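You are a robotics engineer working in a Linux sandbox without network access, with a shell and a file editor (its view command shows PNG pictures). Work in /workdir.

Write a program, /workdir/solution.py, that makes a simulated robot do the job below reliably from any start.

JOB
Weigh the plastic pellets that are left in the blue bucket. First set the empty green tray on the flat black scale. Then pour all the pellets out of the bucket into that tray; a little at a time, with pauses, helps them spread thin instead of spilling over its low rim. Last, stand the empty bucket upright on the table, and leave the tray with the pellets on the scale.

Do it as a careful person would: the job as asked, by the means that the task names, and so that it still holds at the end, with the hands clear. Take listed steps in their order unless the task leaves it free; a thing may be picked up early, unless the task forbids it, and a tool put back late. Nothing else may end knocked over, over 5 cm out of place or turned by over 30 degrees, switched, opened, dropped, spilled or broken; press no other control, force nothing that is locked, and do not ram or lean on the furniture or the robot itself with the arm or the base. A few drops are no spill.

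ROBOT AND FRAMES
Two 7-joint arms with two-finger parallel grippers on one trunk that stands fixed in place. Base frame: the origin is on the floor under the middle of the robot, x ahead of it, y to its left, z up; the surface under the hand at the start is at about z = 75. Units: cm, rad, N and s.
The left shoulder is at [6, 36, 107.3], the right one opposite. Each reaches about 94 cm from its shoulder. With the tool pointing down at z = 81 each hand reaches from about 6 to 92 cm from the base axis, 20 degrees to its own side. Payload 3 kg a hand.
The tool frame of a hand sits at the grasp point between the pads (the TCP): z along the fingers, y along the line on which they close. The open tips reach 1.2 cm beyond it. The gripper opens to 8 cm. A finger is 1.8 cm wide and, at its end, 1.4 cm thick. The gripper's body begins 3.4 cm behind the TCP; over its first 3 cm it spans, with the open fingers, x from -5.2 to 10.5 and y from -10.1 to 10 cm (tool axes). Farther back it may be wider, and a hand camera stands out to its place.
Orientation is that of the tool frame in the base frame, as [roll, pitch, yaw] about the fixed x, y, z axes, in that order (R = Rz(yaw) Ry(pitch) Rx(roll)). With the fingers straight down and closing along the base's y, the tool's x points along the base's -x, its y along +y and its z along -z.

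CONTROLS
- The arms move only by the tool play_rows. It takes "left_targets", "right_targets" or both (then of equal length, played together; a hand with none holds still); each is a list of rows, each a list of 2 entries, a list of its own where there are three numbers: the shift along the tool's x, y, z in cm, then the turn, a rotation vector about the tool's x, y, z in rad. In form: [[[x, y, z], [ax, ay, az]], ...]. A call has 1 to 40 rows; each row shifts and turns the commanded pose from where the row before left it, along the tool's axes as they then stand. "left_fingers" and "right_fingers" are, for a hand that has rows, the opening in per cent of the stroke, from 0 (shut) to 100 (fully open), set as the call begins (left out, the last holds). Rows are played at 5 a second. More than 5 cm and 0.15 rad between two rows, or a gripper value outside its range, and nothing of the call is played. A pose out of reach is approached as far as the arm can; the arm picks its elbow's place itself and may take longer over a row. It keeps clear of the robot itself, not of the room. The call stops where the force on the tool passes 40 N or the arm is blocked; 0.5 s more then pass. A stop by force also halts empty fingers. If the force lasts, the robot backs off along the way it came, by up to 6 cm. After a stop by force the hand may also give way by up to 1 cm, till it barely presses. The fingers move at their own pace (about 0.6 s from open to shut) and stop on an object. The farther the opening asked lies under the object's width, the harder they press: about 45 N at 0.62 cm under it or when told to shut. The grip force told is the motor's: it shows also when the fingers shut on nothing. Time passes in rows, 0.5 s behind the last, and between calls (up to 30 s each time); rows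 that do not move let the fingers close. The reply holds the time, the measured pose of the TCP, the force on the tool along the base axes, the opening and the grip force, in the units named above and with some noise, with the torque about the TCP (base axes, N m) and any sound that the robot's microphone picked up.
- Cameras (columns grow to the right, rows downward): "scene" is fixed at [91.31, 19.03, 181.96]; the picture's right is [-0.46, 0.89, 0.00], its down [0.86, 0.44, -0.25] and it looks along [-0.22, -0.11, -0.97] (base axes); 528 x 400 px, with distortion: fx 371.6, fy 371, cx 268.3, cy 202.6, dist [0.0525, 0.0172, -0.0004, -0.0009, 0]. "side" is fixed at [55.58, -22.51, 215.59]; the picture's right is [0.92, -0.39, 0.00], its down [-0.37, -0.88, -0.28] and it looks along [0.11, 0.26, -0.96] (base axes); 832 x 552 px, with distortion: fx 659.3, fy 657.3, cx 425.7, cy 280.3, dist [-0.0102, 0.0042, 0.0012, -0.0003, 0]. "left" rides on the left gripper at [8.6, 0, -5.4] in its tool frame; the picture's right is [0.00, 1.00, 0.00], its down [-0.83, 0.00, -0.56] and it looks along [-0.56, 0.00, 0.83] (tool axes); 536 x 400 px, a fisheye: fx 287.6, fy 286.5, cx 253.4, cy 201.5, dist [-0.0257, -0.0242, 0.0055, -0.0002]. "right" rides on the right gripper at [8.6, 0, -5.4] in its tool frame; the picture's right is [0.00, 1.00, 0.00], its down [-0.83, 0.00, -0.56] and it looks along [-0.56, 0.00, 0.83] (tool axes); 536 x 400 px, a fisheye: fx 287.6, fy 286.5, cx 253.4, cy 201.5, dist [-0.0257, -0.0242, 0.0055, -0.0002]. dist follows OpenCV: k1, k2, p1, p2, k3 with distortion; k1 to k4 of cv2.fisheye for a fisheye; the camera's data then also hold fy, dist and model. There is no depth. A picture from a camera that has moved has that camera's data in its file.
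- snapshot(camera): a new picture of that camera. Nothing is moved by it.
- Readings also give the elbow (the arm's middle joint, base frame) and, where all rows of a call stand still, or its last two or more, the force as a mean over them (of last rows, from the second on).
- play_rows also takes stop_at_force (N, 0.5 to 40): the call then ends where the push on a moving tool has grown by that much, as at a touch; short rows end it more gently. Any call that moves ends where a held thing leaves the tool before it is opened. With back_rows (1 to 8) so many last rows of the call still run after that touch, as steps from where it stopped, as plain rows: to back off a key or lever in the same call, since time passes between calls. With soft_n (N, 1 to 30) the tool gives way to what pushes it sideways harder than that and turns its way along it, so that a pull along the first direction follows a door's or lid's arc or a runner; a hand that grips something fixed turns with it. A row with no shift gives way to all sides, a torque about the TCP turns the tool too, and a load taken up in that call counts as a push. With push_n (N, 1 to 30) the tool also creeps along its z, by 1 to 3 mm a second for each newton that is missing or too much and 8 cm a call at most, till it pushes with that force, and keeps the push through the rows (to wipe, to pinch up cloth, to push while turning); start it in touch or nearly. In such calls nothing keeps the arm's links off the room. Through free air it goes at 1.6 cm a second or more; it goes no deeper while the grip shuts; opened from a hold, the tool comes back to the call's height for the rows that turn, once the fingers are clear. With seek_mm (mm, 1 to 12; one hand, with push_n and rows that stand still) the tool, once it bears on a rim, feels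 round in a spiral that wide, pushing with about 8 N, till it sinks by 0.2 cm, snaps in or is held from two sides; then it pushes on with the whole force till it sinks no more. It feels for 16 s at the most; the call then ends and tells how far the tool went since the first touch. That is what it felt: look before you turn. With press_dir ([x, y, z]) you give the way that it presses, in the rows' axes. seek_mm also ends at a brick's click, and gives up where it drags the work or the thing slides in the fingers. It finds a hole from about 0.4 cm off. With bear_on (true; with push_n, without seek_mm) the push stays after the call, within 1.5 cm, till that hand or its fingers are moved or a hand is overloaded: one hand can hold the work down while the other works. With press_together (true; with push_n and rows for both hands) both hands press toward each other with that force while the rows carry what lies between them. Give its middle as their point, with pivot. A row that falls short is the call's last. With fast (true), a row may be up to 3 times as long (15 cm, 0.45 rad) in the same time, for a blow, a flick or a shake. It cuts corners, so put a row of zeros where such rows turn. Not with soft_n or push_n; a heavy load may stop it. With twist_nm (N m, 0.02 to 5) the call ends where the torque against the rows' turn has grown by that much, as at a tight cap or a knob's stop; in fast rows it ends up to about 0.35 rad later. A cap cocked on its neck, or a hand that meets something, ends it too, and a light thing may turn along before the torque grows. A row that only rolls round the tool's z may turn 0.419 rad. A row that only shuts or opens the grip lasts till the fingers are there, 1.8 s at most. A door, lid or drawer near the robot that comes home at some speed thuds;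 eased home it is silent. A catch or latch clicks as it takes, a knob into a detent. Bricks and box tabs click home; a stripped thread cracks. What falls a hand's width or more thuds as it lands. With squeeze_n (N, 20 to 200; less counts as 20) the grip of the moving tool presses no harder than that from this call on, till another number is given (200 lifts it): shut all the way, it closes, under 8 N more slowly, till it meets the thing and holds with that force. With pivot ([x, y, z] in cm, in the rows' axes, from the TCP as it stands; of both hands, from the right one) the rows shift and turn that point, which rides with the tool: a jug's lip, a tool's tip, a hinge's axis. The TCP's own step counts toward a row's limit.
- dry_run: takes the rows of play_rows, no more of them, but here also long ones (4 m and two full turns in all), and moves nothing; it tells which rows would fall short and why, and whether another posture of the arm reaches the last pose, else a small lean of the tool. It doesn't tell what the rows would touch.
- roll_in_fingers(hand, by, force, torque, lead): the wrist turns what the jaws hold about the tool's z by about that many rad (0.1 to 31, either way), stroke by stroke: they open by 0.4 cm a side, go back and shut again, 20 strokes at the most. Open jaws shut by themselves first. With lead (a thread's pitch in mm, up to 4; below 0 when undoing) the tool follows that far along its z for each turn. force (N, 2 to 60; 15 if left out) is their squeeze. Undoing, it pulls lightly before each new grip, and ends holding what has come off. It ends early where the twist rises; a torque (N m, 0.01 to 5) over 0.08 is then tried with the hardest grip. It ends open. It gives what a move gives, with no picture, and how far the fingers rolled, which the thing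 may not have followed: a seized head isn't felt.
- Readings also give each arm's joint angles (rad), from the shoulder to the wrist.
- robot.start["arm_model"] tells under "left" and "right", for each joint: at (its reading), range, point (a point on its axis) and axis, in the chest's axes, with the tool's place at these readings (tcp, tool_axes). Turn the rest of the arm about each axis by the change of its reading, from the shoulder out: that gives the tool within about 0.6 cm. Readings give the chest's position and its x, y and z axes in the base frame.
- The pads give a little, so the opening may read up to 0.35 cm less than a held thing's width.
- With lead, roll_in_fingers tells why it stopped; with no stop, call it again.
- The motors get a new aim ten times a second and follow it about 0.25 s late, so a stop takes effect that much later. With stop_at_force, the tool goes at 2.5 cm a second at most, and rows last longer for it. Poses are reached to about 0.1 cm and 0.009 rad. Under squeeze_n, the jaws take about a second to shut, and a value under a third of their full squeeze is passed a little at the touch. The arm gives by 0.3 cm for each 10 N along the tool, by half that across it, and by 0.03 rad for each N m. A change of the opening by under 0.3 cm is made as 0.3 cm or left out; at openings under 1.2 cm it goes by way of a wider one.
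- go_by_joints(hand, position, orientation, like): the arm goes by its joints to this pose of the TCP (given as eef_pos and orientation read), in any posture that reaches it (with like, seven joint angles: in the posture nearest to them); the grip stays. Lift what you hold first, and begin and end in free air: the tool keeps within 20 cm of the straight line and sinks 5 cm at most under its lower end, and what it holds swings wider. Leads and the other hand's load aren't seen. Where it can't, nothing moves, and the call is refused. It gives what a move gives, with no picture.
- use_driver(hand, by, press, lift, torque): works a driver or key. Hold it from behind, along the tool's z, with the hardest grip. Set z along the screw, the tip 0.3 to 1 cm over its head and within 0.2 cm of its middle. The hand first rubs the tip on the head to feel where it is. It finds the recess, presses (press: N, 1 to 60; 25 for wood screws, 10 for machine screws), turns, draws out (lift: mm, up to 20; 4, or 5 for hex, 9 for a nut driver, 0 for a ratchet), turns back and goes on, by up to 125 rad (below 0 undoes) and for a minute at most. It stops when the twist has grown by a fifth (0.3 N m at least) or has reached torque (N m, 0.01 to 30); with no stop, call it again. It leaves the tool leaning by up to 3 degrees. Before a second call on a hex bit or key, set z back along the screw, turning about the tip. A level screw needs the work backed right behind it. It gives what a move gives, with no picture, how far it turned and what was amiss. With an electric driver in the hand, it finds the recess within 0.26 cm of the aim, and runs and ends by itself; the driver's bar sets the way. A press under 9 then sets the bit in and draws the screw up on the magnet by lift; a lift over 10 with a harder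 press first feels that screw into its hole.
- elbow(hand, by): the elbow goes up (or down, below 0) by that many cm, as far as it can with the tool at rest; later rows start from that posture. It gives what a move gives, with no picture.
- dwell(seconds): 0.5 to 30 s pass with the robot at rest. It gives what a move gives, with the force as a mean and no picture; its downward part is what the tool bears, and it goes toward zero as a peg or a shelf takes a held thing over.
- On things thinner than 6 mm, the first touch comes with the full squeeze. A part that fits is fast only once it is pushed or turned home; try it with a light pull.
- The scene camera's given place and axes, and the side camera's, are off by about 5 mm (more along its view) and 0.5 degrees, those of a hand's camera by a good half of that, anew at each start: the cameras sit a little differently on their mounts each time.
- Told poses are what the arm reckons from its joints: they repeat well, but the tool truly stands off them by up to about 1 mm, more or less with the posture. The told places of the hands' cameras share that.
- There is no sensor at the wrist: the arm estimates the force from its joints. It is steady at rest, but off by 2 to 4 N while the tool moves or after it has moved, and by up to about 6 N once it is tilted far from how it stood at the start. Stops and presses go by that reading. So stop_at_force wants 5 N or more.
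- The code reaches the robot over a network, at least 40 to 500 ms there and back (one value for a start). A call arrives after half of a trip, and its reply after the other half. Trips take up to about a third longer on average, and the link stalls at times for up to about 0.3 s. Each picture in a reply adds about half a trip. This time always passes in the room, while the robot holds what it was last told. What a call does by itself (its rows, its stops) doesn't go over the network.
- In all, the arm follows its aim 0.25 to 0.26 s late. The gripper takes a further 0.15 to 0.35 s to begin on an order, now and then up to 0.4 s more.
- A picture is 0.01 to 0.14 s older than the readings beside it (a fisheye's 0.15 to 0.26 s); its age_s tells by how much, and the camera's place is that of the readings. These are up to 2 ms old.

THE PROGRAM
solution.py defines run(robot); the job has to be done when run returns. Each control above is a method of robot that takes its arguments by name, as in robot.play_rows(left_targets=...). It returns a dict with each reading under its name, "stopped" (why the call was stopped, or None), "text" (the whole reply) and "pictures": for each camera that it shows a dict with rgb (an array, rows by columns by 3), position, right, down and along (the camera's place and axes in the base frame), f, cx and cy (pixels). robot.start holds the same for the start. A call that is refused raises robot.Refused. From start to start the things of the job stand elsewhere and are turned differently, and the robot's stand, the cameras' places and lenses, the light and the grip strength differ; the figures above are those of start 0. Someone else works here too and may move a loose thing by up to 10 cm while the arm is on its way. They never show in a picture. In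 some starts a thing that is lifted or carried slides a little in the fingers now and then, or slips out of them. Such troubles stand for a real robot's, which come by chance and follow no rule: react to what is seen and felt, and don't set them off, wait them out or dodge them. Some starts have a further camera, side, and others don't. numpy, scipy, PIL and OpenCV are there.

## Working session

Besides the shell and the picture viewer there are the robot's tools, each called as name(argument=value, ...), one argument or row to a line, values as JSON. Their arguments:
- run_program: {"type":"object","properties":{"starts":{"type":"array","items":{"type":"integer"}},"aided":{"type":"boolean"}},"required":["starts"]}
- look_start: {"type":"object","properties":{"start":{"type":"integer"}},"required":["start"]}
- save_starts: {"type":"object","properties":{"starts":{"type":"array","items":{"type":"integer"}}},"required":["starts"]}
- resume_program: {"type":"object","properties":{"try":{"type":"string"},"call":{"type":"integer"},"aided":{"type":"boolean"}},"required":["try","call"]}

Start 0 reads:
time: 0.0
left_eef_pos: [60.43, 21.52, 110.84]
left_orientation: [-3.14, -0.001, -3.14]
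left_wrist_force: [0.0, 0.0, 0.0]
left_torque: [0.0, 0.0, 0.0]
left_gripper_width: 8.0
left_grip_force: 0.0
left_joint angles: [0.147, 0.021, 0.113, 1.944, -0.002, 1.176, 0.262]
left_elbow: [14.6, 33.8, 138.71]
right_eef_pos: [56.67, -19.23, 116.22]
right_orientation: [-3.141, 0.0, -3.141]
right_wrist_force: [0.0, 0.0, 0.0]
right_torque: [0.0, 0.0, 0.0]
right_gripper_width: 8.0
right_grip_force: 0.0
right_joint angles: [0.234, -0.089, 0.082, 1.937, 0.009, 1.293, 0.312]
right_elbow: [11.1, -34.09, 139.5]
chest position: [0.01, -0.01, 107.3]
chest axes: [[1.0, 0.0, 0.0], [0.0, 1.0, 0.0], [0.0, 0.0, 1.0]]
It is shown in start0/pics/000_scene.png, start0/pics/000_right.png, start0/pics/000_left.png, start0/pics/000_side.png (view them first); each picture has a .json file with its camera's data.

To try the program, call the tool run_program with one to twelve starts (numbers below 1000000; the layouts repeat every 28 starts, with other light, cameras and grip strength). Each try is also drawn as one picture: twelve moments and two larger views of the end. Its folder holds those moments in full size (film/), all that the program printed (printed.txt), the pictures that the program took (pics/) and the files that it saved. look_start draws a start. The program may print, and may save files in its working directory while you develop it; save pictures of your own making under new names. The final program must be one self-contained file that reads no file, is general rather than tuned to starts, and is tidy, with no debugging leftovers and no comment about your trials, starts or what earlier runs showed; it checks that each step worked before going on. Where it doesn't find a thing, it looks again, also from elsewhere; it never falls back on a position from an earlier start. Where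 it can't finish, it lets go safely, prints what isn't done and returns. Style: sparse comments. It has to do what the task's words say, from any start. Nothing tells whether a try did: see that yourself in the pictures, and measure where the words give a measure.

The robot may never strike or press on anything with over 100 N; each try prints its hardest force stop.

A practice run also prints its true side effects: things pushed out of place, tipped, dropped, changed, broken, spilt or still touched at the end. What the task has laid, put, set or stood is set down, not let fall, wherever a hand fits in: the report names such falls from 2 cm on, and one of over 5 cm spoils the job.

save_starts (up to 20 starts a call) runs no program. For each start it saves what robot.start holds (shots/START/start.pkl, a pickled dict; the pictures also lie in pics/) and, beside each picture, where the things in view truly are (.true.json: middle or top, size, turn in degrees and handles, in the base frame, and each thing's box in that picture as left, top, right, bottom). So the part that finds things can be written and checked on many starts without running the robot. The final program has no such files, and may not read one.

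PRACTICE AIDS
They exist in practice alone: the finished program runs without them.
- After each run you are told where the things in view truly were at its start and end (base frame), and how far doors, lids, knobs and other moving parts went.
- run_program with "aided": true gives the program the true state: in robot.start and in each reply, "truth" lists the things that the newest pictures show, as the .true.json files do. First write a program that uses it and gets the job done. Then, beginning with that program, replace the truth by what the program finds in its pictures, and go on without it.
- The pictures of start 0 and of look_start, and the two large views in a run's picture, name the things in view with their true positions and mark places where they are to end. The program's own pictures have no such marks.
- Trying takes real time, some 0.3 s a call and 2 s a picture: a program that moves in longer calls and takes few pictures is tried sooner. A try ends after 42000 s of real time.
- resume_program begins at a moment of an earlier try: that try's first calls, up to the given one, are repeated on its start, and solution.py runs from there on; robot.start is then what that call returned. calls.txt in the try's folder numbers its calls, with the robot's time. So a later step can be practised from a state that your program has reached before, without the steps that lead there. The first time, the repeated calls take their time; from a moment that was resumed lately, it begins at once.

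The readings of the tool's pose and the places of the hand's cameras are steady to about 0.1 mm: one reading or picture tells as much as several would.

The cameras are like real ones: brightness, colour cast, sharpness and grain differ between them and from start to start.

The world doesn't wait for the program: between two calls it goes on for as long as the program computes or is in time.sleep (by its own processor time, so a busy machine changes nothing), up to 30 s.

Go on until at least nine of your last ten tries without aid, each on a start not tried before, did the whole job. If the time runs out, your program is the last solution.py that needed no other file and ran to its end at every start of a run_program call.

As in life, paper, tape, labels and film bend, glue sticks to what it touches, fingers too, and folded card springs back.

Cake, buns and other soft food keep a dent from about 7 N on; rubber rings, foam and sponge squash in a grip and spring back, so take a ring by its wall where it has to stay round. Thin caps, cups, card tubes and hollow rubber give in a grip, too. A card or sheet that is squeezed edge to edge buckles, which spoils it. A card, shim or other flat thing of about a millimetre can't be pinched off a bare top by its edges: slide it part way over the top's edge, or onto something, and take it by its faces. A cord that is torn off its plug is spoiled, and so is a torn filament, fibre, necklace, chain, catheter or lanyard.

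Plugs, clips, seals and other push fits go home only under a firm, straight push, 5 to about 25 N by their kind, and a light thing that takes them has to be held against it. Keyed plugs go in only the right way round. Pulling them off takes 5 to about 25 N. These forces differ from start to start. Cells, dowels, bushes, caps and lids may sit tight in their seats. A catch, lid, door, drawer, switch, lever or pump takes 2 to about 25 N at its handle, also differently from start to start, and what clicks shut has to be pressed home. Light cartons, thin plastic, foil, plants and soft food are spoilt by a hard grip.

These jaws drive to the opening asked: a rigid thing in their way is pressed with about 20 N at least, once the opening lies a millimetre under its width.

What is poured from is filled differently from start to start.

```bash
cd /workdir; ls -laR . | head -50; cat start0/pics/*.json; nproc; python3 -V
```

```text
.:
total 16
drwxr-xr-x  4 agent agent 4096 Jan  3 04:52 .
drwxr-xr-x 22 root  root  4096 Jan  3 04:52 ..
drwxr-xr-x  2 agent agent 4096 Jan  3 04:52 pics
drwxr-xr-x  3 agent agent 4096 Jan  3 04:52 start0

./pics:
total 8
drwxr-xr-x 2 agent agent 4096 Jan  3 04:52 .
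drwxr-xr-x 4 agent agent 4096 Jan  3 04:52 ..

./start0:
total 12
drwxr-xr-x 3 agent agent 4096 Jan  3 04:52 .
drwxr-xr-x 4 agent agent 4096 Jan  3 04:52 ..
drwxr-xr-x 2 agent agent 4096 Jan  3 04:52 pics

./start0/pics:
total 1516
drwxr-xr-x 2 agent agent   4096 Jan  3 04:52 .
drwxr-xr-x 3 agent agent   4096 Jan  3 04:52 ..
-rw-r--r-- 1 agent agent    272 Jan  1  1970 000_left.json
-rw-r--r-- 1 agent agent 283431 Jan  1  1970 000_left.png
-rw-r--r-- 1 agent agent    269 Jan  1  1970 000_right.json
-rw-r--r-- 1 agent agent 282312 Jan  1  1970 000_right.png
-rw-r--r-- 1 agent agent    274 Jan  1  1970 000_scene.json
-rw-r--r-- 1 agent agent 339841 Jan  1  1970 000_scene.png
-rw-r--r-- 1 agent agent    275 Jan  1  1970 000_side.json
-rw-r--r-- 1 agent agent 616612 Jan  1  1970 000_side.png
{"position": [51.65, 21.62, 116.26], "right": [-0.0033, 1.0, -0.0017], "down": [0.8277, 0.0036, 0.5612], "along": [0.5612, 0.0005, -0.8277], "f": 287.6, "cx": 253.4, "cy": 201.5, "fy": 286.5, "dist": [-0.0257, -0.0242, 0.0055, -0.0002], "model": "fisheye", "age_s": 0.185}{"position": [48.21, -19.32, 121.61], "right": [-0.0023, 1.0, 0.0], "down": [0.8276, 0.0019, 0.5614], "along": [0.5614, 0.0013, -0.8276], "f": 287.6, "cx": 253.4, "cy": 201.5, "fy": 286.5, "dist": [-0.0257, -0.0242, 0.0055, -0.0002], "model": "fisheye", "age_s": 0.188}{"position": [91.31, 19.03, 181.96], "right": [-0.4592, 0.8883, 0.0], "down": [0.8606, 0.4449, -0.248], "along": [-0.2203, -0.1139, -0.9688], "f": 371.6, "cx": 268.3, "cy": 202.6, "fy": 371.0, "dist": [0.0525, 0.0172, -0.0004, -0.0009, 0], "model": "radial", "age_s": 0.037}{"position": [55.58, -22.51, 215.59], "right": [0.9208, -0.3899, 0.0], "down": [-0.3738, -0.8828, -0.2846], "along": [0.111, 0.2621, -0.9586], "f": 659.3, "cx": 425.7, "cy": 280.3, "fy":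 657.3, "dist": [-0.0102, 0.0042, 0.0012, -0.0003, 0], "model": "radial", "age_s": 0.026}2
Python 3.13.15
```

View /workdir/start0/pics/000_scene.png

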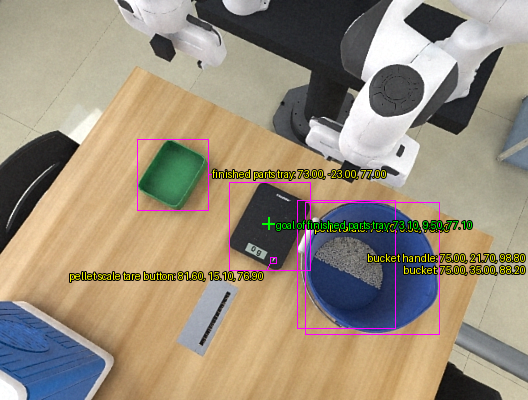

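View /workdir/start0/pics/000_side.png

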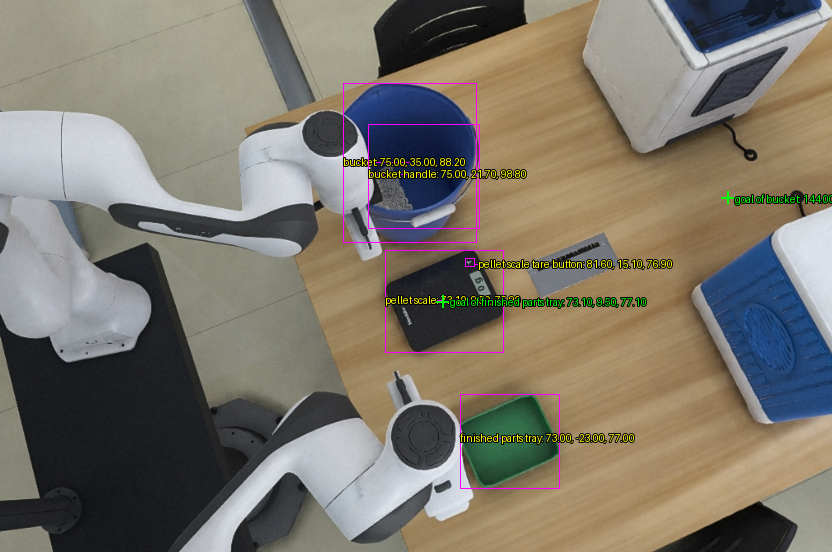

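View /workdir/start0/pics/000_left.png

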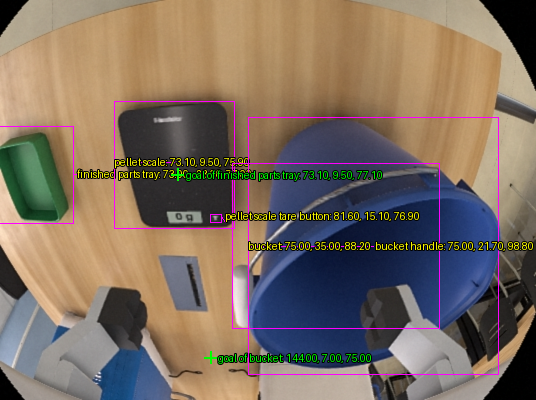

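View /workdir/start0/pics/000_right.png

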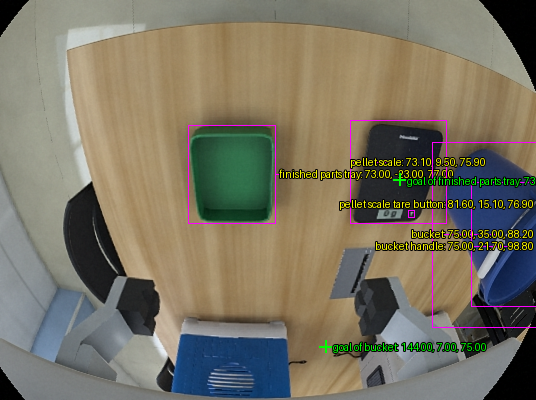

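save_starts(
  starts=[0,1,2,3,4,5,6,7,8,9,10,11,12,13,14,15,16,17,18,19],
)

```text
shots/0: start.pkl, pics/000_scene.true.json, pics/000_right.true.json, pics/000_left.true.json, pics/000_side.true.json
shots/1: start.pkl, pics/000_scene.true.json, pics/000_right.true.json, pics/000_left.true.json, pics/000_side.true.json
shots/2: start.pkl, pics/000_scene.true.json, pics/000_right.true.json, pics/000_left.true.json, pics/000_side.true.json
shots/3: start.pkl, pics/000_scene.true.json, pics/000_right.true.json, pics/000_left.true.json, pics/000_side.true.json
shots/4: start.pkl, pics/000_scene.true.json, pics/000_right.true.json, pics/000_left.true.json, pics/000_side.true.json
shots/5: start.pkl, pics/000_scene.true.json, pics/000_right.true.json, pics/000_left.true.json, pics/000_side.true.json
shots/6: start.pkl, pics/000_scene.true.json, pics/000_right.true.json, pics/000_left.true.json, pics/000_side.true.json
shots/7: start.pkl, pics/000_scene.true.json, pics/000_right.true.json, pics/000_left.true.json, pics/000_side.true.json
shots/8: start.pkl, pics/000_scene.true.json, pics/000_right.true.json, pics/000_left.true.json, pics/000_side.true.json
shots/9: start.pkl, pics/000_scene.true.json, pics/000_right.true.json, pics/000_left.true.json, pics/000_side.true.json
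shots/10: start.pkl, pics/000_scene.true.json, pics/000_right.true.json, pics/000_left.true.json, pics/000_side.true.json
shots/11: start.pkl, pics/000_scene.true.json, pics/000_right.true.json, pics/000_left.true.json, pics/000_side.true.json
shots/12: start.pkl, pics/000_scene.true.json, pics/000_right.true.json, pics/000_left.true.json, pics/000_side.true.json
shots/13: start.pkl, pics/000_scene.true.json, pics/000_right.true.json, pics/000_left.true.json, pics/000_side.true.json
shots/14: start.pkl, pics/000_scene.true.json, pics/000_right.true.json, pics/000_left.true.json, pics/000_side.true.json
shots/15: start.pkl, pics/000_scene.true.json, pics/000_right.true.json, pics/000_left.true.json, pics/000_side.true.json
shots/16: start.pkl, pics/000_scene.true.json, pics/000_right.true.json, pics/000_left.true.json, pics/000_side.true.json
shots/17: start.pkl, pics/000_scene.true.json, pics/000_right.true.json, pics/000_left.true.json, pics/000_side.true.json
shots/18: start.pkl, pics/000_scene.true.json, pics/000_right.true.json, pics/000_left.true.json, pics/000_side.true.json
shots/19: start.pkl, pics/000_scene.true.json, pics/000_right.true.json, pics/000_left.true.json, pics/000_side.true.json
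```

```bash
cd /workdir; ls shots shots/0 shots/0/pics; cat shots/0/pics/*scene.true.json; python3 -c "
import pickle
d=pickle.load(open('shots/0/start.pkl','rb'))
for k,v in d.items():
    if k!='pictures': print(k,v)
for k,v in d['pictures'].items(): print(k,{a:(b if a!='rgb' else b.shape) for a,b in v.items()})
"
```

```text
shots:
0
1
10
11
12
13
14
15
16
17
18
19
2
3
4
5
6
7
8
9

shots/0:
pics
start.pkl

shots/0/pics:
000_left.json
000_left.png
000_left.true.json
000_right.json
000_right.png
000_right.true.json
000_scene.json
000_scene.png
000_scene.true.json
000_side.json
000_side.png
000_side.true.json
{"time_s": 0.0, "things": [{"name": "finished parts tray", "centre": [73.0, -23.0, 77.0], "size": [17.9, 14.0, 4.0], "yaw": 0.0, "tilt": 0, "foot_top_z": [75.0, 79.0], "box": [137, 139, 208, 210]}, {"name": "pellet scale", "centre": [73.1, 9.5, 75.9], "size": [17.0, 22.0, 1.8], "yaw": 91.0, "tilt": 0, "foot_top_z": [75.0, 76.8], "box": [229, 182, 310, 270]}, {"name": "bucket", "centre": [75.0, 35.0, 88.2], "size": [28.0, 27.6, 26.5], "yaw": 0.0, "tilt": 0, "foot_top_z": [75.0, 101.5], "box": [305, 202, 439, 334]}, {"name": "aisle row first table top", "top": [144.0, 7.0, 75.0], "size": [190.0, 116.0], "yaw": 0.0}, {"name": "bucket handle", "centre": [75.0, 21.7, 98.8], "handles": [[75.0, 20.4, 98.7]], "moves": "turns", "axis": [1.0, 0.0, 0.0], "pivot": [75.0, 35.0, 99.5], "now": 93.0, "shut_open": [93.0, -93.0], "box": [297, 200, 395, 328]}, {"name": "pellet scale tare button", "centre": [81.6, 15.1, 76.9], "handles": [[81.6, 15.1, 77.1]], "moves": "slides", "axis": [0.0, 0.0, -1.0], "now": -0.0, "shut_open": [0.0, 0.2], "box": [270, 257, 276, 263]}]}stopped None
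text time: 0.0
left_eef_pos: [60.43, 21.52, 110.84]
left_orientation: [-3.14, -0.001, -3.14]
left_wrist_force: [0.0, 0.0, 0.0]
left_torque: [0.0, 0.0, 0.0]
left_gripper_width: 8.0
left_grip_force: 0.0
left_joint angles: [0.147, 0.021, 0.113, 1.944, -0.002, 1.176, 0.262]
left_elbow: [14.6, 33.8, 138.71]
right_eef_pos: [56.67, -19.23, 116.22]
right_orientation: [-3.141, 0.0, -3.141]
right_wrist_force: [0.0, 0.0, 0.0]
right_torque: [0.0, 0.0, 0.0]
right_gripper_width: 8.0
right_grip_force: 0.0
right_joint angles: [0.234, -0.089, 0.082, 1.937, 0.009, 1.293, 0.312]
right_elbow: [11.1, -34.09, 139.5]
chest position: [0.01, -0.01, 107.3]
chest axes: [[1.0, 0.0, 0.0], [0.0, 1.0, 0.0], [0.0, 0.0, 1.0]]
time 0.0
left_eef_pos [60.43, 21.52, 110.84]
left_orientation [-3.14, -0.001, -3.14]
left_wrist_force [0.0, 0.0, 0.0]
left_torque [0.0, 0.0, 0.0]
left_gripper_width 8.0
left_grip_force 0.0
left_joint angles [0.147, 0.021, 0.113, 1.944, -0.002, 1.176, 0.262]
left_elbow [14.6, 33.8, 138.71]
right_eef_pos [56.67, -19.23, 116.22]
right_orientation [-3.141, 0.0, -3.141]
right_wrist_force [0.0, 0.0, 0.0]
right_torque [0.0, 0.0, 0.0]
right_gripper_width 8.0
right_grip_force 0.0
right_joint angles [0.234, -0.089, 0.082, 1.937, 0.009, 1.293, 0.312]
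right_elbow [11.1, -34.09, 139.5]
chest position [0.01, -0.01, 107.3]
chest axes [[1.0, 0.0, 0.0], [0.0, 1.0, 0.0], [0.0, 0.0, 1.0]]
arm_model {'left': {'at': [0.14731, 0.02112, 0.11327, 1.94517, -0.00105, 1.17635, 0.26232], 'range': [[-2.86234, 2.86234], [-1.72788, 1.72788], [-2.86234, 2.86234], [0.10472, 3.03687], [-2.86234, 2.86234], [-0.57596, 3.12414], [-3.64774, 2.07694]], 'point': [[6.0, 36.0, 0.0], [6.0, 36.0, 0.0], [6.66, 35.9, 31.59], [14.63, 33.78, 31.42], [51.94, 23.82, 24.25], [51.94, 23.82, 24.25], [60.43, 21.53, 13.54]], 'axis': [[0.0, 0.0, -1.0], [0.1467, 0.9892, 0.0], [-0.0209, 0.0031, -0.9998], [0.2575, 0.9663, -0.0024], [-0.8915, 0.2386, 0.3851], [0.2579, 0.9662, -0.0014], [0.0012, 0.0011, 1.0]], 'slides': [False, False, False, False, False, False, False], 'tcp': [60.42, 21.52, 3.54], 'tool_axes': [[-1.0, -0.0014, 0.0012], [-0.0014, 1.0, -0.0011], [-0.0012, -0.0011, -1.0]]}, 'right': {'at': [0.23335, -0.08954, 0.08255, 1.93766, 0.00838, 1.29399, 0.31311], 'range': [[-2.86234, 2.86234], [-1.72788, 1.72788], [-2.86234, 2.86234], [0.10472, 3.03687], [-2.86234, 2.86234], [-0.57596, 3.12414], [-3.64774, 2.07694]], 'point': [[6.0, -36.0, 0.0], [6.0, -36.0, 0.0], [3.25, -36.65, 31.47], [11.06, -34.1, 32.21], [48.32, -21.95, 29.62], [48.32, -21.95, 29.62], [56.68, -19.23, 18.92]], 'axis': [[0.0, 0.0, 1.0], [-0.2312, 0.9729, 0.0], [-0.0871, -0.0207, 0.996], [-0.3104, 0.9506, -0.0074], [0.9149, 0.2966, -0.2739], [-0.3082, 0.9513, 0.0007], [-0.0008, 0.0005, -1.0]], 'slides': [False, False, False, False, False, False, False], 'tcp': [56.68, -19.23, 8.92], 'tool_axes': [[-1.0, -0.0001, 0.0008], [-0.0001, 1.0, 0.0005], [-0.0008, 0.0005, -1.0]]}}
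scene {'position': array([ 91.31,  19.03, 181.96]), 'right': array([-0.4592,  0.8883,  0.    ]), 'down': array([ 0.8606,  0.4449, -0.248 ]), 'along': array([-0.2203, -0.1139, -0.9688]), 'f': 371.6, 'cx': 268.3, 'cy': 202.6, 'fy': 371.0, 'dist': array([ 0.0525,  0.0172, -0.0004, -0.0009,  0.    ]), 'model': 'radial', 'age_s': 0.037, 'rgb': (400, 528, 3)}
right {'position': array([ 48.21, -19.32, 121.61]), 'right': array([-0.0023,  1.    ,  0.    ]), 'down': array([0.8276, 0.0019, 0.5614]), 'along': array([ 0.5614,  0.0013, -0.8276]), 'f': 287.6, 'cx': 253.4, 'cy': 201.5, 'fy': 286.5, 'dist': array([-0.0257, -0.0242,  0.0055, -0.0002]), 'model': 'fisheye', 'age_s': 0.188, 'rgb': (400, 536, 3)}
left {'position': array([ 51.65,  21.62, 116.26]), 'right': array([-0.0033,  1.    , -0.0017]), 'down': array([0.8277, 0.0036, 0.5612]), 'along': array([ 5.612e-01,  5.000e-04, -8.277e-01]), 'f': 287.6, 'cx': 253.4, 'cy': 201.5, 'fy': 286.5, 'dist': array([-0.0257, -0.0242,  0.0055, -0.0002]), 'model': 'fisheye', 'age_s': 0.185, 'rgb': (400, 536, 3)}
side {'position': array([ 55.58, -22.51, 215.59]), 'right': array([ 0.9208, -0.3899,  0.    ]), 'down': array([-0.3738, -0.8828, -0.2846]), 'along': array([ 0.111 ,  0.2621, -0.9586]), 'f': 659.3, 'cx': 425.7, 'cy': 280.3, 'fy': 657.3, 'dist': array([-0.0102,  0.0042,  0.0012, -0.0003,  0.    ]), 'model': 'radial', 'age_s': 0.026, 'rgb': (552, 832, 3)}
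```

save_starts(
  starts=[20,21,22,23,24,25,26,27,28,29,30,31,32,33,34,35,36,37,38,39],
)

```text
shots/20: start.pkl, pics/000_scene.true.json, pics/000_right.true.json, pics/000_left.true.json, pics/000_side.true.json
shots/21: start.pkl, pics/000_scene.true.json, pics/000_right.true.json, pics/000_left.true.json, pics/000_side.true.json
shots/22: start.pkl, pics/000_scene.true.json, pics/000_right.true.json, pics/000_left.true.json, pics/000_side.true.json
shots/23: start.pkl, pics/000_scene.true.json, pics/000_right.true.json, pics/000_left.true.json, pics/000_side.true.json
shots/24: start.pkl, pics/000_scene.true.json, pics/000_right.true.json, pics/000_left.true.json, pics/000_side.true.json
shots/25: start.pkl, pics/000_scene.true.json, pics/000_right.true.json, pics/000_left.true.json, pics/000_side.true.json
shots/26: start.pkl, pics/000_scene.true.json, pics/000_right.true.json, pics/000_left.true.json, pics/000_side.true.json
shots/27: start.pkl, pics/000_scene.true.json, pics/000_right.true.json, pics/000_left.true.json, pics/000_side.true.json
shots/28: start.pkl, pics/000_scene.true.json, pics/000_right.true.json, pics/000_left.true.json, pics/000_side.true.json
shots/29: start.pkl, pics/000_scene.true.json, pics/000_right.true.json, pics/000_left.true.json, pics/000_side.true.json
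shots/30: start.pkl, pics/000_scene.true.json, pics/000_right.true.json, pics/000_left.true.json, pics/000_side.true.json
shots/31: start.pkl, pics/000_scene.true.json, pics/000_right.true.json, pics/000_left.true.json, pics/000_side.true.json
shots/32: start.pkl, pics/000_scene.true.json, pics/000_right.true.json, pics/000_left.true.json, pics/000_side.true.json
shots/33: start.pkl, pics/000_scene.true.json, pics/000_right.true.json, pics/000_left.true.json, pics/000_side.true.json
shots/34: start.pkl, pics/000_scene.true.json, pics/000_right.true.json, pics/000_left.true.json, pics/000_side.true.json
shots/35: start.pkl, pics/000_scene.true.json, pics/000_right.true.json, pics/000_left.true.json, pics/000_side.true.json
shots/36: start.pkl, pics/000_scene.true.json, pics/000_right.true.json, pics/000_left.true.json, pics/000_side.true.json
shots/37: start.pkl, pics/000_scene.true.json, pics/000_right.true.json, pics/000_left.true.json, pics/000_side.true.json
shots/38: start.pkl, pics/000_scene.true.json, pics/000_right.true.json, pics/000_left.true.json, pics/000_side.true.json
shots/39: start.pkl, pics/000_scene.true.json, pics/000_right.true.json, pics/000_left.true.json, pics/000_side.true.json
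```

```bash
cd /workdir; cat > summ.py <<'E'
import json,pickle,glob,sys
for s in range(40):
    d=pickle.load(open(f'shots/{s}/start.pkl','rb'))
    T={}
    for f in glob.glob(f'shots/{s}/pics/*.true.json'):
        for t in json.load(open(f))['things']: T[t['name']]=t
    print(s,list(d['pictures']),d['left_eef_pos'],d['right_eef_pos'],d['chest position'], d['pictures']['scene']['position'])
    for n,t in T.items():
        print('    ',n,t.get('centre',t.get('top')),t.get('size'),t.get('yaw'),t.get('now',''),t.get('foot_top_z',''))
E
python3 summ.py
```

```text
0 ['scene', 'right', 'left', 'side'] [60.43, 21.52, 110.84] [56.67, -19.23, 116.22] [0.01, -0.01, 107.3] [ 91.31  19.03 181.96]
     finished parts tray [73.0, -23.0, 77.0] [17.9, 14.0, 4.0] 0.0  [75.0, 79.0]
     pellet scale [73.1, 9.5, 75.9] [17.0, 22.0, 1.8] 91.0  [75.0, 76.8]
     bucket [75.0, 35.0, 88.2] [28.0, 27.6, 26.5] 0.0  [75.0, 101.5]
     aisle row first table top [144.0, 7.0, 75.0] [190.0, 116.0] 0.0  
     bucket handle [75.0, 21.7, 98.8] None None 93.0 
     pellet scale tare button [81.6, 15.1, 76.9] None None -0.0 
1 ['scene', 'right', 'left', 'side'] [61.63, 18.25, 108.27] [53.3, -20.6, 116.61] [0.01, -0.0, 107.3] [ 53.91  27.82 217.13]
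     finished parts tray [73.0, -28.0, 77.0] [17.9, 14.0, 4.0] 0.0  [75.0, 79.0]
     pellet scale [75.0, -2.0, 75.9] [17.0, 22.0, 1.8] 90.0  [75.0, 76.8]
     bucket [63.3, 29.9, 88.2] [28.0, 27.6, 26.5] 85.0  [75.0, 101.5]
     aisle row first table top [144.0, 2.0, 75.0] [190.0, 116.0] 0.0  
     bucket handle [76.5, 28.7, 98.8] None None 93.0 
     pellet scale tare button [83.6, 3.5, 76.9] None None -0.0 
2 ['scene', 'right', 'left', 'side'] [61.29, 23.81, 106.55] [48.48, -24.01, 114.68] [-0.01, -0.0, 107.29] [ 68.75  10.41 186.3 ]
     finished parts tray [73.0, -28.0, 77.0] [17.9, 14.0, 4.0] 0.0  [75.0, 79.0]
     pellet scale [65.7, 3.0, 75.9] [17.0, 22.0, 1.8] 73.0  [75.0, 76.8]
     bucket [75.0, 30.0, 88.2] [28.0, 27.6, 26.5] 0.0  [75.0, 101.5]
     aisle row first table top [144.0, 2.0, 75.0] [190.0, 116.0] 0.0  
     bucket handle [75.0, 16.7, 98.8] None None 93.0 
     pellet scale tare button [75.5, 5.8, 76.9] None None -0.0 
3 ['scene', 'right', 'left', 'side'] [61.36, 20.62, 116.95] [48.85, -26.28, 106.28] [0.02, -0.01, 107.31] [ 49.16 -33.76 176.19]
     finished parts tray [68.0, -33.0, 77.0] [17.9, 14.0, 4.0] 0.0  [75.0, 79.0]
     pellet scale [70.0, -7.0, 75.9] [17.0, 22.0, 1.8] 90.0  [75.0, 76.8]
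     bucket [58.7, 20.0, 88.2] [28.0, 27.6, 26.5] -85.0  [75.0, 101.5]
     aisle row first table top [139.0, -3.0, 75.0] [190.0, 116.0] 0.0  
     bucket handle [45.5, 18.9, 98.8] None None 93.0 
4 ['scene', 'right', 'left', 'side'] [66.33, 21.7, 112.98] [57.45, -32.52, 106.52] [-0.0, -0.01, 107.31] [104.51  27.16 212.84]
     finished parts tray [73.0, -28.0, 77.0] [17.9, 14.0, 4.0] 0.0  [75.0, 79.0]
     pellet scale [62.0, 1.3, 75.9] [17.0, 22.0, 1.8] -1.0  [75.0, 76.8]
     bucket [75.0, 30.0, 88.2] [28.0, 27.6, 26.5] 0.0  [75.0, 101.5]
     aisle row first table top [144.0, 2.0, 75.0] [190.0, 116.0] 0.0  
     bucket handle [75.0, 16.7, 98.8] None None 93.0 
     pellet scale tare button [67.4, -7.4, 76.9] None None -0.0 
5 ['scene', 'right', 'left', 'side'] [60.76, 27.41, 116.71] [50.34, -23.24, 106.65] [0.0, -0.01, 107.29] [ 66.04 -12.89 183.99]
     finished parts tray [63.0, -28.0, 77.0] [17.9, 14.0, 4.0] 0.0  [75.0, 79.0]
     pellet scale [80.8, 2.7, 75.9] [17.0, 22.0, 1.8] -115.0  [75.0, 76.8]
     bucket [65.0, 30.0, 88.2] [28.0, 27.6, 26.5] 0.0  [75.0, 101.5]
     aisle row first table top [134.0, 2.0, 75.0] [190.0, 116.0] 0.0  
     bucket handle [65.0, 16.7, 98.8] None None 93.0 
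     pellet scale tare button [70.7, 1.3, 76.9] None None -0.0 
6 ['scene', 'right', 'left', 'side'] [56.7, 14.8, 108.39] [50.98, -23.47, 112.16] [0.0, -0.0, 107.3] [ 98.7  -15.9  214.15]
     finished parts tray [68.0, -28.0, 77.0] [17.9, 14.0, 4.0] 0.0  [75.0, 79.0]
     pellet scale [52.4, 1.1, 75.9] [17.0, 22.0, 1.8] -55.0  [75.0, 76.8]
     bucket [70.0, 30.0, 88.2] [28.0, 27.6, 26.5] 0.0  [75.0, 101.5]
     aisle row first table top [139.0, 2.0, 75.0] [190.0, 116.0] 0.0  
     bucket handle [70.0, 16.7, 98.8] None None 93.0 
     pellet scale tare button [48.5, -8.3, 76.9] None None -0.0 
7 ['scene', 'right', 'left', 'side'] [62.93, 26.29, 108.64] [53.46, -16.4, 116.97] [-0.01, 0.01, 107.3] [ 85.29  35.3  184.66]
     finished parts tray [68.0, -23.0, 77.0] [17.9, 14.0, 4.0] 0.0  [75.0, 79.0]
     pellet scale [78.6, 13.4, 75.9] [17.0, 22.0, 1.8] 92.0  [75.0, 76.8]
     bucket [53.9, 44.4, 88.2] [28.0, 27.6, 26.5] 160.0  [75.0, 101.5]
     aisle row first table top [139.0, 7.0, 75.0] [190.0, 116.0] 0.0  
     bucket handle [58.4, 56.9, 98.8] None None 93.0 
     pellet scale tare button [87.0, 19.2, 76.9] None None -0.0 
8 ['scene', 'right', 'left', 'side'] [56.77, 26.57, 112.95] [60.7, -30.65, 106.52] [0.02, -0.01, 107.31] [ 86.72  15.77 182.14]
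     finished parts tray [68.0, -23.0, 77.0] [17.9, 14.0, 4.0] 0.0  [75.0, 79.0]
     pellet scale [59.3, 7.6, 75.9] [17.0, 22.0, 1.8] -86.0  [75.0, 76.8]
     bucket [70.0, 35.0, 88.2] [28.0, 27.6, 26.5] 0.0  [75.0, 101.5]
     aisle row first table top [139.0, 7.0, 75.0] [190.0, 116.0] 0.0  
     bucket handle [70.0, 21.7, 98.8] None None 93.0 
     pellet scale tare button [51.1, 1.5, 76.9] None None -0.0 
9 ['scene', 'right', 'left', 'side'] [60.88, 27.95, 115.97] [60.66, -28.15, 112.25] [0.01, 0.01, 107.3] [ 93.78  10.3  176.94]
     finished parts tray [73.0, -28.0, 77.0] [17.9, 14.0, 4.0] 0.0  [75.0, 79.0]
     pellet scale [77.9, 1.3, 75.9] [17.0, 22.0, 1.8] -103.0  [75.0, 76.8]
     bucket [59.1, 28.1, 88.2] [28.0, 27.6, 26.5] 4.0  [75.0, 101.5]
     aisle row first table top [144.0, 2.0, 75.0] [190.0, 116.0] 0.0  
     bucket handle [60.0, 14.9, 98.8] None None 93.0 
     pellet scale tare button [68.3, -2.2, 76.9] None None -0.0 
10 ['scene', 'right', 'left', 'side'] [63.35, 28.76, 115.46] [49.77, -19.17, 109.75] [-0.0, 0.01, 107.31] [ 62.48 -33.83 215.66]
     finished parts tray [68.0, -23.0, 77.0] [17.9, 14.0, 4.0] 0.0  [75.0, 79.0]
     pellet scale [55.5, 1.9, 75.9] [17.0, 22.0, 1.8] 16.0  [75.0, 76.8]
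     bucket [70.0, 35.0, 88.2] [28.0, 27.6, 26.5] 0.0  [75.0, 101.5]
     aisle row first table top [139.0, 7.0, 75.0] [190.0, 116.0] 0.0  
     bucket handle [70.0, 21.7, 98.8] None None 93.0 
     pellet scale tare button [63.1, -4.9, 76.9] None None -0.0 
11 ['scene', 'right', 'left', 'side'] [49.38, 20.51, 115.45] [57.94, -16.08, 115.69] [0.01, -0.02, 107.31] [ 79.12  -5.66 185.66]
     finished parts tray [73.0, -23.0, 77.0] [17.9, 14.0, 4.0] 0.0  [75.0, 79.0]
     pellet scale [59.9, 5.5, 75.9] [17.0, 22.0, 1.8] -20.0  [75.0, 76.8]
     bucket [62.4, 46.4, 88.2] [28.0, 27.6, 26.5] -6.0  [75.0, 101.5]
     aisle row first table top [144.0, 7.0, 75.0] [190.0, 116.0] 0.0  
     bucket handle [61.0, 33.2, 98.8] None None 93.0 
     pellet scale tare button [62.1, -4.5, 76.9] None None -0.0 
12 ['scene', 'right', 'left', 'side'] [59.94, 26.99, 114.51] [53.59, -27.69, 114.36] [0.01, -0.02, 107.32] [ 86.97  -2.41 180.39]
     finished parts tray [63.0, -28.0, 77.0] [17.9, 14.0, 4.0] 0.0  [75.0, 79.0]
     pellet scale [77.8, 1.7, 75.9] [17.0, 22.0, 1.8] -103.0  [75.0, 76.8]
     bucket [65.0, 30.0, 88.2] [28.0, 27.6, 26.5] 0.0  [75.0, 101.5]
     aisle row first table top [134.0, 2.0, 75.0] [190.0, 116.0] 0.0  
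     bucket handle [65.0, 16.7, 98.8] None None 93.0 
13 ['scene', 'right', 'left', 'side'] [49.31, 20.82, 112.6] [48.08, -26.81, 114.99] [0.02, 0.02, 107.29] [ 50.75   5.91 181.44]
     finished parts tray [68.0, -28.0, 77.0] [17.9, 14.0, 4.0] 0.0  [75.0, 79.0]
     pellet scale [70.0, -2.0, 75.9] [17.0, 22.0, 1.8] 90.0  [75.0, 76.8]
     bucket [57.6, 25.4, 88.2] [28.0, 27.6, 26.5] 174.0  [75.0, 101.5]
     aisle row first table top [139.0, 2.0, 75.0] [190.0, 116.0] 0.0  
     bucket handle [59.1, 38.6, 98.8] None None 93.0 
14 ['scene', 'right', 'left', 'side'] [61.5, 25.82, 109.35] [62.67, -30.27, 116.38] [-0.0, 0.0, 107.32] [ 97.77  -1.73 179.28]
     finished parts tray [68.0, -23.0, 77.0] [17.9, 14.0, 4.0] 0.0  [75.0, 79.0]
     pellet scale [82.0, 6.6, 75.9] [17.0, 22.0, 1.8] 5.0  [75.0, 76.8]
     bucket [70.0, 35.0, 88.2] [28.0, 27.6, 26.5] 0.0  [75.0, 101.5]
     aisle row first table top [139.0, 7.0, 75.0] [190.0, 116.0] 0.0  
     bucket handle [70.0, 21.7, 98.8] None None 93.0 
15 ['scene', 'right', 'left', 'side'] [67.67, 16.71, 107.53] [44.37, -27.18, 115.3] [0.01, 0.0, 107.29] [ 7.7710e+01 -1.0000e-02  2.2258e+02]
     finished parts tray [68.0, -28.0, 77.0] [17.9, 14.0, 4.0] 0.0  [75.0, 79.0]
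     pellet scale [50.3, -0.9, 75.9] [17.0, 22.0, 1.8] 2.0  [75.0, 76.8]
     bucket [70.0, 30.0, 88.2] [28.0, 27.6, 26.5] 0.0  [75.0, 101.5]
     aisle row first table top [139.0, 2.0, 75.0] [190.0, 116.0] 0.0  
     bucket handle [70.0, 16.7, 98.8] None None 93.0 
     pellet scale tare button [56.2, -9.3, 76.9] None None -0.0 
16 ['scene', 'right', 'left', 'side'] [65.72, 21.71, 109.3] [57.03, -28.68, 106.15] [-0.01, -0.0, 107.29] [ 76.95  20.17 217.04]
     finished parts tray [68.0, -33.0, 77.0] [17.9, 14.0, 4.0] 0.0  [75.0, 79.0]
     pellet scale [66.1, -2.9, 75.9] [17.0, 22.0, 1.8] 3.0  [75.0, 76.8]
     bucket [70.0, 25.0, 88.2] [28.0, 27.6, 26.5] 0.0  [75.0, 101.5]
     aisle row first table top [139.0, -3.0, 75.0] [190.0, 116.0] 0.0  
     bucket handle [70.0, 11.7, 98.8] None None 93.0 
     pellet scale tare button [72.1, -11.2, 76.9] None None -0.0 
17 ['scene', 'right', 'left', 'side'] [55.05, 28.86, 115.64] [58.95, -26.86, 116.07] [0.0, -0.0, 107.31] [ 61.91  39.6  181.72]
     finished parts tray [68.0, -23.0, 77.0] [17.9, 14.0, 4.0] 0.0  [75.0, 79.0]
     pellet scale [68.2, 8.2, 75.9] [17.0, 22.0, 1.8] 0.0  [75.0, 76.8]
     bucket [56.6, 37.1, 88.2] [28.0, 27.6, 26.5] -170.0  [75.0, 101.5]
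     aisle row first table top [139.0, 7.0, 75.0] [190.0, 116.0] 0.0  
     bucket handle [54.2, 50.2, 98.8] None None 93.0 
18 ['scene', 'right', 'left', 'side'] [55.1, 20.36, 108.71] [52.15, -24.65, 112.49] [0.01, -0.01, 107.29] [103.82  17.94 210.37]
     finished parts tray [63.0, -28.0, 77.0] [17.9, 14.0, 4.0] 0.0  [75.0, 79.0]
     pellet scale [55.0, 2.9, 75.9] [17.0, 22.0, 1.8] 77.0  [75.0, 76.8]
     bucket [65.0, 30.0, 88.2] [28.0, 27.6, 26.5] 0.0  [75.0, 101.5]
     aisle row first table top [134.0, 2.0, 75.0] [190.0, 116.0] 0.0  
     bucket handle [65.0, 16.7, 98.8] None None 93.0 
     pellet scale tare button [64.6, 6.3, 76.9] None None -0.0 
19 ['scene', 'right', 'left', 'side'] [49.31, 18.81, 108.99] [62.64, -21.9, 113.84] [-0.01, 0.01, 107.3] [ 40.95  17.82 182.26]
     finished parts tray [63.0, -23.0, 77.0] [17.9, 14.0, 4.0] 0.0  [75.0, 79.0]
     pellet scale [68.9, 7.6, 75.9] [17.0, 22.0, 1.8] 6.0  [75.0, 76.8]
     bucket [65.0, 35.0, 88.2] [28.0, 27.6, 26.5] 0.0  [75.0, 101.5]
     aisle row first table top [134.0, 7.0, 75.0] [190.0, 116.0] 0.0  
     bucket handle [65.0, 21.7, 98.8] None None 93.0 
     pellet scale tare button [75.2, -0.4, 76.9] None None -0.0 
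20 ['scene', 'right', 'left', 'side'] [48.9, 16.45, 115.09] [49.64, -14.63, 114.35] [0.01, 0.02, 107.3] [ 87.34  16.15 182.01]
     finished parts tray [73.0, -23.0, 77.0] [17.9, 14.0, 4.0] 0.0  [75.0, 79.0]
     pellet scale [82.5, 7.2, 75.9] [17.0, 22.0, 1.8] 64.0  [75.0, 76.8]
     bucket [75.0, 35.0, 88.2] [28.0, 27.6, 26.5] 0.0  [75.0, 101.5]
     aisle row first table top [144.0, 7.0, 75.0] [190.0, 116.0] 0.0  
     bucket handle [75.0, 21.7, 98.8] None None 93.0 
21 ['scene', 'right', 'left', 'side'] [59.1, 21.99, 108.2] [52.08, -20.36, 113.17] [0.01, 0.01, 107.29] [ 53.47 -19.21 181.52]
     finished parts tray [68.0, -28.0, 77.0] [17.9, 14.0, 4.0] 0.0  [75.0, 79.0]
     pellet scale [53.8, 0.3, 75.9] [17.0, 22.0, 1.8] 91.0  [75.0, 76.8]
     bucket [57.3, 30.2, 88.2] [28.0, 27.6, 26.5] -172.0  [75.0, 101.5]
     aisle row first table top [139.0, 2.0, 75.0] [190.0, 116.0] 0.0  
     bucket handle [55.5, 43.3, 98.8] None None 93.0 
     pellet scale tare button [62.3, 6.0, 76.9] None None -0.0 
22 ['scene', 'right', 'left', 'side'] [49.43, 23.19, 113.43] [49.65, -20.38, 109.88] [-0.01, -0.01, 107.32] [ 71.49 -21.87 211.54]
     finished parts tray [53.0, -23.0, 77.0] [17.9, 14.0, 4.0] 0.0  [75.0, 79.0]
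     pellet scale [72.8, 10.3, 75.9] [17.0, 22.0, 1.8] 88.0  [75.0, 76.8]
     bucket [39.1, 24.6, 88.2] [28.0, 27.6, 26.5] -84.0  [75.0, 101.5]
     aisle row first table top [124.0, 7.0, 75.0] [190.0, 116.0] 0.0  
     bucket handle [25.9, 23.3, 98.8] None None 93.0 
23 ['scene', 'right', 'left', 'side'] [52.81, 22.56, 116.71] [60.09, -23.63, 112.18] [0.01, -0.0, 107.29] [ 71.81  24.19 177.22]
     finished parts tray [63.0, -23.0, 77.0] [17.9, 14.0, 4.0] 0.0  [75.0, 79.0]
     pellet scale [45.9, -2.8, 75.9] [17.0, 22.0, 1.8] -87.0  [75.0, 76.8]
     bucket [50.3, 28.0, 88.2] [28.0, 27.6, 26.5] 7.0  [75.0, 101.5]
     aisle row first table top [134.0, 7.0, 75.0] [190.0, 116.0] 0.0  
     bucket handle [52.0, 14.8, 98.8] None None 93.0 
     pellet scale tare button [37.6, -8.7, 76.9] None None -0.0 
24 ['scene', 'right', 'left', 'side'] [62.83, 22.82, 108.15] [46.59, -28.7, 110.86] [-0.0, 0.02, 107.3] [ 90.23  28.66 176.84]
     finished parts tray [68.0, -28.0, 77.0] [17.9, 14.0, 4.0] 0.0  [75.0, 79.0]
     pellet scale [86.6, 0.8, 75.9] [17.0, 22.0, 1.8] 178.0  [75.0, 76.8]
     bucket [70.0, 30.0, 88.2] [28.0, 27.6, 26.5] 0.0  [75.0, 101.5]
     aisle row first table top [139.0, 2.0, 75.0] [190.0, 116.0] 0.0  
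     bucket handle [70.0, 16.7, 98.8] None None 93.0 
     pellet scale tare button [81.4, 9.6, 76.9] None None -0.0 
25 ['scene', 'right', 'left', 'side'] [52.25, 16.76, 113.24] [55.2, -26.46, 115.67] [0.0, -0.0, 107.31] [ 54.45  26.56 187.6 ]
     finished parts tray [68.0, -33.0, 77.0] [17.9, 14.0, 4.0] 0.0  [75.0, 79.0]
     pellet scale [70.0, -7.0, 75.9] [17.0, 22.0, 1.8] 90.0  [75.0, 76.8]
     bucket [53.2, 36.7, 88.2] [28.0, 27.6, 26.5] -9.0  [75.0, 101.5]
     aisle row first table top [139.0, -3.0, 75.0] [190.0, 116.0] 0.0  
     bucket handle [51.1, 23.6, 98.8] None None 93.0 
26 ['scene', 'right', 'left', 'side'] [66.86, 18.73, 112.19] [62.34, -23.37, 112.52] [-0.01, 0.02, 107.31] [ 80.42  23.73 178.65]
     finished parts tray [68.0, -28.0, 77.0] [17.9, 14.0, 4.0] 0.0  [75.0, 79.0]
     pellet scale [72.1, 1.5, 75.9] [17.0, 22.0, 1.8] 78.0  [75.0, 76.8]
     bucket [59.6, 32.3, 88.2] [28.0, 27.6, 26.5] 92.0  [75.0, 101.5]
     aisle row first table top [139.0, 2.0, 75.0] [190.0, 116.0] 0.0  
     bucket handle [72.9, 32.6, 98.8] None None 93.0 
     pellet scale tare button [81.6, 5.1, 76.9] None None -0.0 
27 ['scene', 'right', 'left', 'side'] [57.48, 14.14, 110.93] [55.2, -29.89, 114.23] [0.01, 0.01, 107.31] [ 84.87  16.08 180.69]
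     finished parts tray [63.0, -28.0, 77.0] [17.9, 14.0, 4.0] 0.0  [75.0, 79.0]
     pellet scale [53.8, 1.0, 75.9] [17.0, 22.0, 1.8] -81.0  [75.0, 76.8]
     bucket [65.0, 30.0, 88.2] [28.0, 27.6, 26.5] 0.0  [75.0, 101.5]
     aisle row first table top [134.0, 2.0, 75.0] [190.0, 116.0] 0.0  
     bucket handle [65.0, 16.7, 98.8] None None 93.0 
     pellet scale tare button [46.2, -5.8, 76.9] None None -0.0 
28 ['scene', 'right', 'left', 'side'] [48.62, 16.95, 115.12] [54.61, -17.19, 109.98] [-0.0, -0.01, 107.29] [ 65.07  -3.23 184.  ]
     finished parts tray [73.0, -23.0, 77.0] [17.9, 14.0, 4.0] 0.0  [75.0, 79.0]
     pellet scale [73.1, 9.5, 75.9] [17.0, 22.0, 1.8] 91.0  [75.0, 76.8]
     bucket [75.0, 35.0, 88.2] [28.0, 27.6, 26.5] 0.0  [75.0, 101.5]
     aisle row first table top [144.0, 7.0, 75.0] [190.0, 116.0] 0.0  
     bucket handle [75.0, 21.7, 98.8] None None 93.0 
29 ['scene', 'right', 'left', 'side'] [61.38, 28.54, 114.93] [49.13, -22.96, 116.77] [-0.0, -0.0, 107.3] [ 64.26  -6.03 183.94]
     finished parts tray [73.0, -28.0, 77.0] [17.9, 14.0, 4.0] 0.0  [75.0, 79.0]
     pellet scale [75.0, -2.0, 75.9] [17.0, 22.0, 1.8] 90.0  [75.0, 76.8]
     bucket [63.3, 29.9, 88.2] [28.0, 27.6, 26.5] 85.0  [75.0, 101.5]
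     aisle row first table top [144.0, 2.0, 75.0] [190.0, 116.0] 0.0  
     bucket handle [76.5, 28.7, 98.8] None None 93.0 
30 ['scene', 'right', 'left', 'side'] [55.95, 17.21, 115.95] [54.27, -32.06, 115.59] [-0.0, -0.0, 107.28] [ 83.41  24.47 182.93]
     finished parts tray [73.0, -28.0, 77.0] [17.9, 14.0, 4.0] 0.0  [75.0, 79.0]
     pellet scale [65.7, 3.0, 75.9] [17.0, 22.0, 1.8] 73.0  [75.0, 76.8]
     bucket [75.0, 30.0, 88.2] [28.0, 27.6, 26.5] 0.0  [75.0, 101.5]
     aisle row first table top [144.0, 2.0, 75.0] [190.0, 116.0] 0.0  
     bucket handle [75.0, 16.7, 98.8] None None 93.0 
31 ['scene', 'right', 'left', 'side'] [50.34, 11.15, 107.76] [54.27, -37.66, 106.93] [-0.01, 0.0, 107.31] [ 60.98  20.01 177.64]
     finished parts tray [68.0, -33.0, 77.0] [17.9, 14.0, 4.0] 0.0  [75.0, 79.0]
     pellet scale [70.0, -7.0, 75.9] [17.0, 22.0, 1.8] 90.0  [75.0, 76.8]
     bucket [58.7, 20.0, 88.2] [28.0, 27.6, 26.5] -85.0  [75.0, 101.5]
     aisle row first table top [139.0, -3.0, 75.0] [190.0, 116.0] 0.0  
     bucket handle [45.5, 18.9, 98.8] None None 93.0 
     pellet scale tare button [78.6, -1.5, 76.9] None None -0.0 
32 ['scene', 'right', 'left', 'side'] [58.24, 17.11, 111.44] [60.12, -29.48, 110.04] [-0.0, -0.0, 107.3] [ 98.26  19.4  216.07]
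     finished parts tray [73.0, -28.0, 77.0] [17.9, 14.0, 4.0] 0.0  [75.0, 79.0]
     pellet scale [62.0, 1.3, 75.9] [17.0, 22.0, 1.8] -1.0  [75.0, 76.8]
     bucket [75.0, 30.0, 88.2] [28.0, 27.6, 26.5] 0.0  [75.0, 101.5]
     aisle row first table top [144.0, 2.0, 75.0] [190.0, 116.0] 0.0  
     bucket handle [75.0, 16.7, 98.8] None None 93.0 
     pellet scale tare button [67.4, -7.4, 76.9] None None -0.0 
33 ['scene', 'right', 'left', 'side'] [52.04, 23.09, 111.84] [62.05, -28.2, 110.69] [-0.0, -0.0, 107.31] [ 94.01  17.6  178.33]
     finished parts tray [63.0, -28.0, 77.0] [17.9, 14.0, 4.0] 0.0  [75.0, 79.0]
     pellet scale [80.8, 2.7, 75.9] [17.0, 22.0, 1.8] -115.0  [75.0, 76.8]
     bucket [65.0, 30.0, 88.2] [28.0, 27.6, 26.5] 0.0  [75.0, 101.5]
     aisle row first table top [134.0, 2.0, 75.0] [190.0, 116.0] 0.0  
     bucket handle [65.0, 16.7, 98.8] None None 93.0 
34 ['scene', 'right', 'left', 'side'] [64.51, 16.2, 112.09] [46.88, -27.25, 112.11] [0.0, 0.02, 107.31] [ 64.51 -32.26 180.33]
     finished parts tray [68.0, -28.0, 77.0] [17.9, 14.0, 4.0] 0.0  [75.0, 79.0]
     pellet scale [52.4, 1.1, 75.9] [17.0, 22.0, 1.8] -55.0  [75.0, 76.8]
     bucket [70.0, 30.0, 88.2] [28.0, 27.6, 26.5] 0.0  [75.0, 101.5]
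     aisle row first table top [139.0, 2.0, 75.0] [190.0, 116.0] 0.0  
     bucket handle [70.0, 16.7, 98.8] None None 93.0 
     pellet scale tare button [48.5, -8.3, 76.9] None None -0.0 
35 ['scene', 'right', 'left', 'side'] [62.29, 29.5, 106.93] [64.51, -23.61, 115.33] [-0.0, -0.02, 107.3] [ 90.49  35.35 181.81]
     finished parts tray [68.0, -23.0, 77.0] [17.9, 14.0, 4.0] 0.0  [75.0, 79.0]
     pellet scale [78.6, 13.4, 75.9] [17.0, 22.0, 1.8] 92.0  [75.0, 76.8]
     bucket [53.9, 44.4, 88.2] [28.0, 27.6, 26.5] 160.0  [75.0, 101.5]
     aisle row first table top [139.0, 7.0, 75.0] [190.0, 116.0] 0.0  
     bucket handle [58.4, 56.9, 98.8] None None 93.0 
     pellet scale tare button [87.0, 19.2, 76.9] None None -0.0 
36 ['scene', 'right', 'left', 'side'] [57.25, 30.5, 108.64] [63.22, -29.6, 113.53] [-0.02, -0.01, 107.29] [ 56.72   1.8  186.08]
     finished parts tray [68.0, -23.0, 77.0] [17.9, 14.0, 4.0] 0.0  [75.0, 79.0]
     pellet scale [59.3, 7.6, 75.9] [17.0, 22.0, 1.8] -86.0  [75.0, 76.8]
     bucket [70.0, 35.0, 88.2] [28.0, 27.6, 26.5] 0.0  [75.0, 101.5]
     aisle row first table top [139.0, 7.0, 75.0] [190.0, 116.0] 0.0  
     bucket handle [70.0, 21.7, 98.8] None None 93.0 
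     pellet scale tare button [51.1, 1.5, 76.9] None None -0.0 
37 ['scene', 'right', 'left', 'side'] [59.32, 27.01, 114.71] [57.4, -24.18, 113.95] [-0.0, 0.0, 107.29] [ 68.04  -6.11 181.43]
     finished parts tray [73.0, -28.0, 77.0] [17.9, 14.0, 4.0] 0.0  [75.0, 79.0]
     pellet scale [77.9, 1.3, 75.9] [17.0, 22.0, 1.8] -103.0  [75.0, 76.8]
     bucket [59.1, 28.1, 88.2] [28.0, 27.6, 26.5] 4.0  [75.0, 101.5]
     aisle row first table top [144.0, 2.0, 75.0] [190.0, 116.0] 0.0  
     bucket handle [60.0, 14.9, 98.8] None None 93.0 
     pellet scale tare button [68.3, -2.2, 76.9] None None -0.0 
38 ['scene', 'right', 'left', 'side'] [49.82, 25.54, 113.9] [62.32, -25.43, 108.88] [-0.01, -0.0, 107.31] [ 76.88  -6.52 184.11]
     finished parts tray [68.0, -23.0, 77.0] [17.9, 14.0, 4.0] 0.0  [75.0, 79.0]
     pellet scale [55.5, 1.9, 75.9] [17.0, 22.0, 1.8] 16.0  [75.0, 76.8]
     bucket [70.0, 35.0, 88.2] [28.0, 27.6, 26.5] 0.0  [75.0, 101.5]
     aisle row first table top [139.0, 7.0, 75.0] [190.0, 116.0] 0.0  
     bucket handle [70.0, 21.7, 98.8] None None 93.0 
     pellet scale tare button [63.1, -4.9, 76.9] None None -0.0 
39 ['scene', 'right', 'left', 'side'] [52.36, 26.31, 110.91] [63.4, -22.29, 106.88] [-0.0, 0.01, 107.29] [ 59.95  38.96 186.56]
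     finished parts tray [73.0, -23.0, 77.0] [17.9, 14.0, 4.0] 0.0  [75.0, 79.0]
     pellet scale [59.9, 5.5, 75.9] [17.0, 22.0, 1.8] -20.0  [75.0, 76.8]
     bucket [62.4, 46.4, 88.2] [28.0, 27.6, 26.5] -6.0  [75.0, 101.5]
     aisle row first table top [144.0, 7.0, 75.0] [190.0, 116.0] 0.0  
     bucket handle [61.0, 33.2, 98.8] None None 93.0 
     pellet scale tare button [62.1, -4.5, 76.9] None None -0.0 
```

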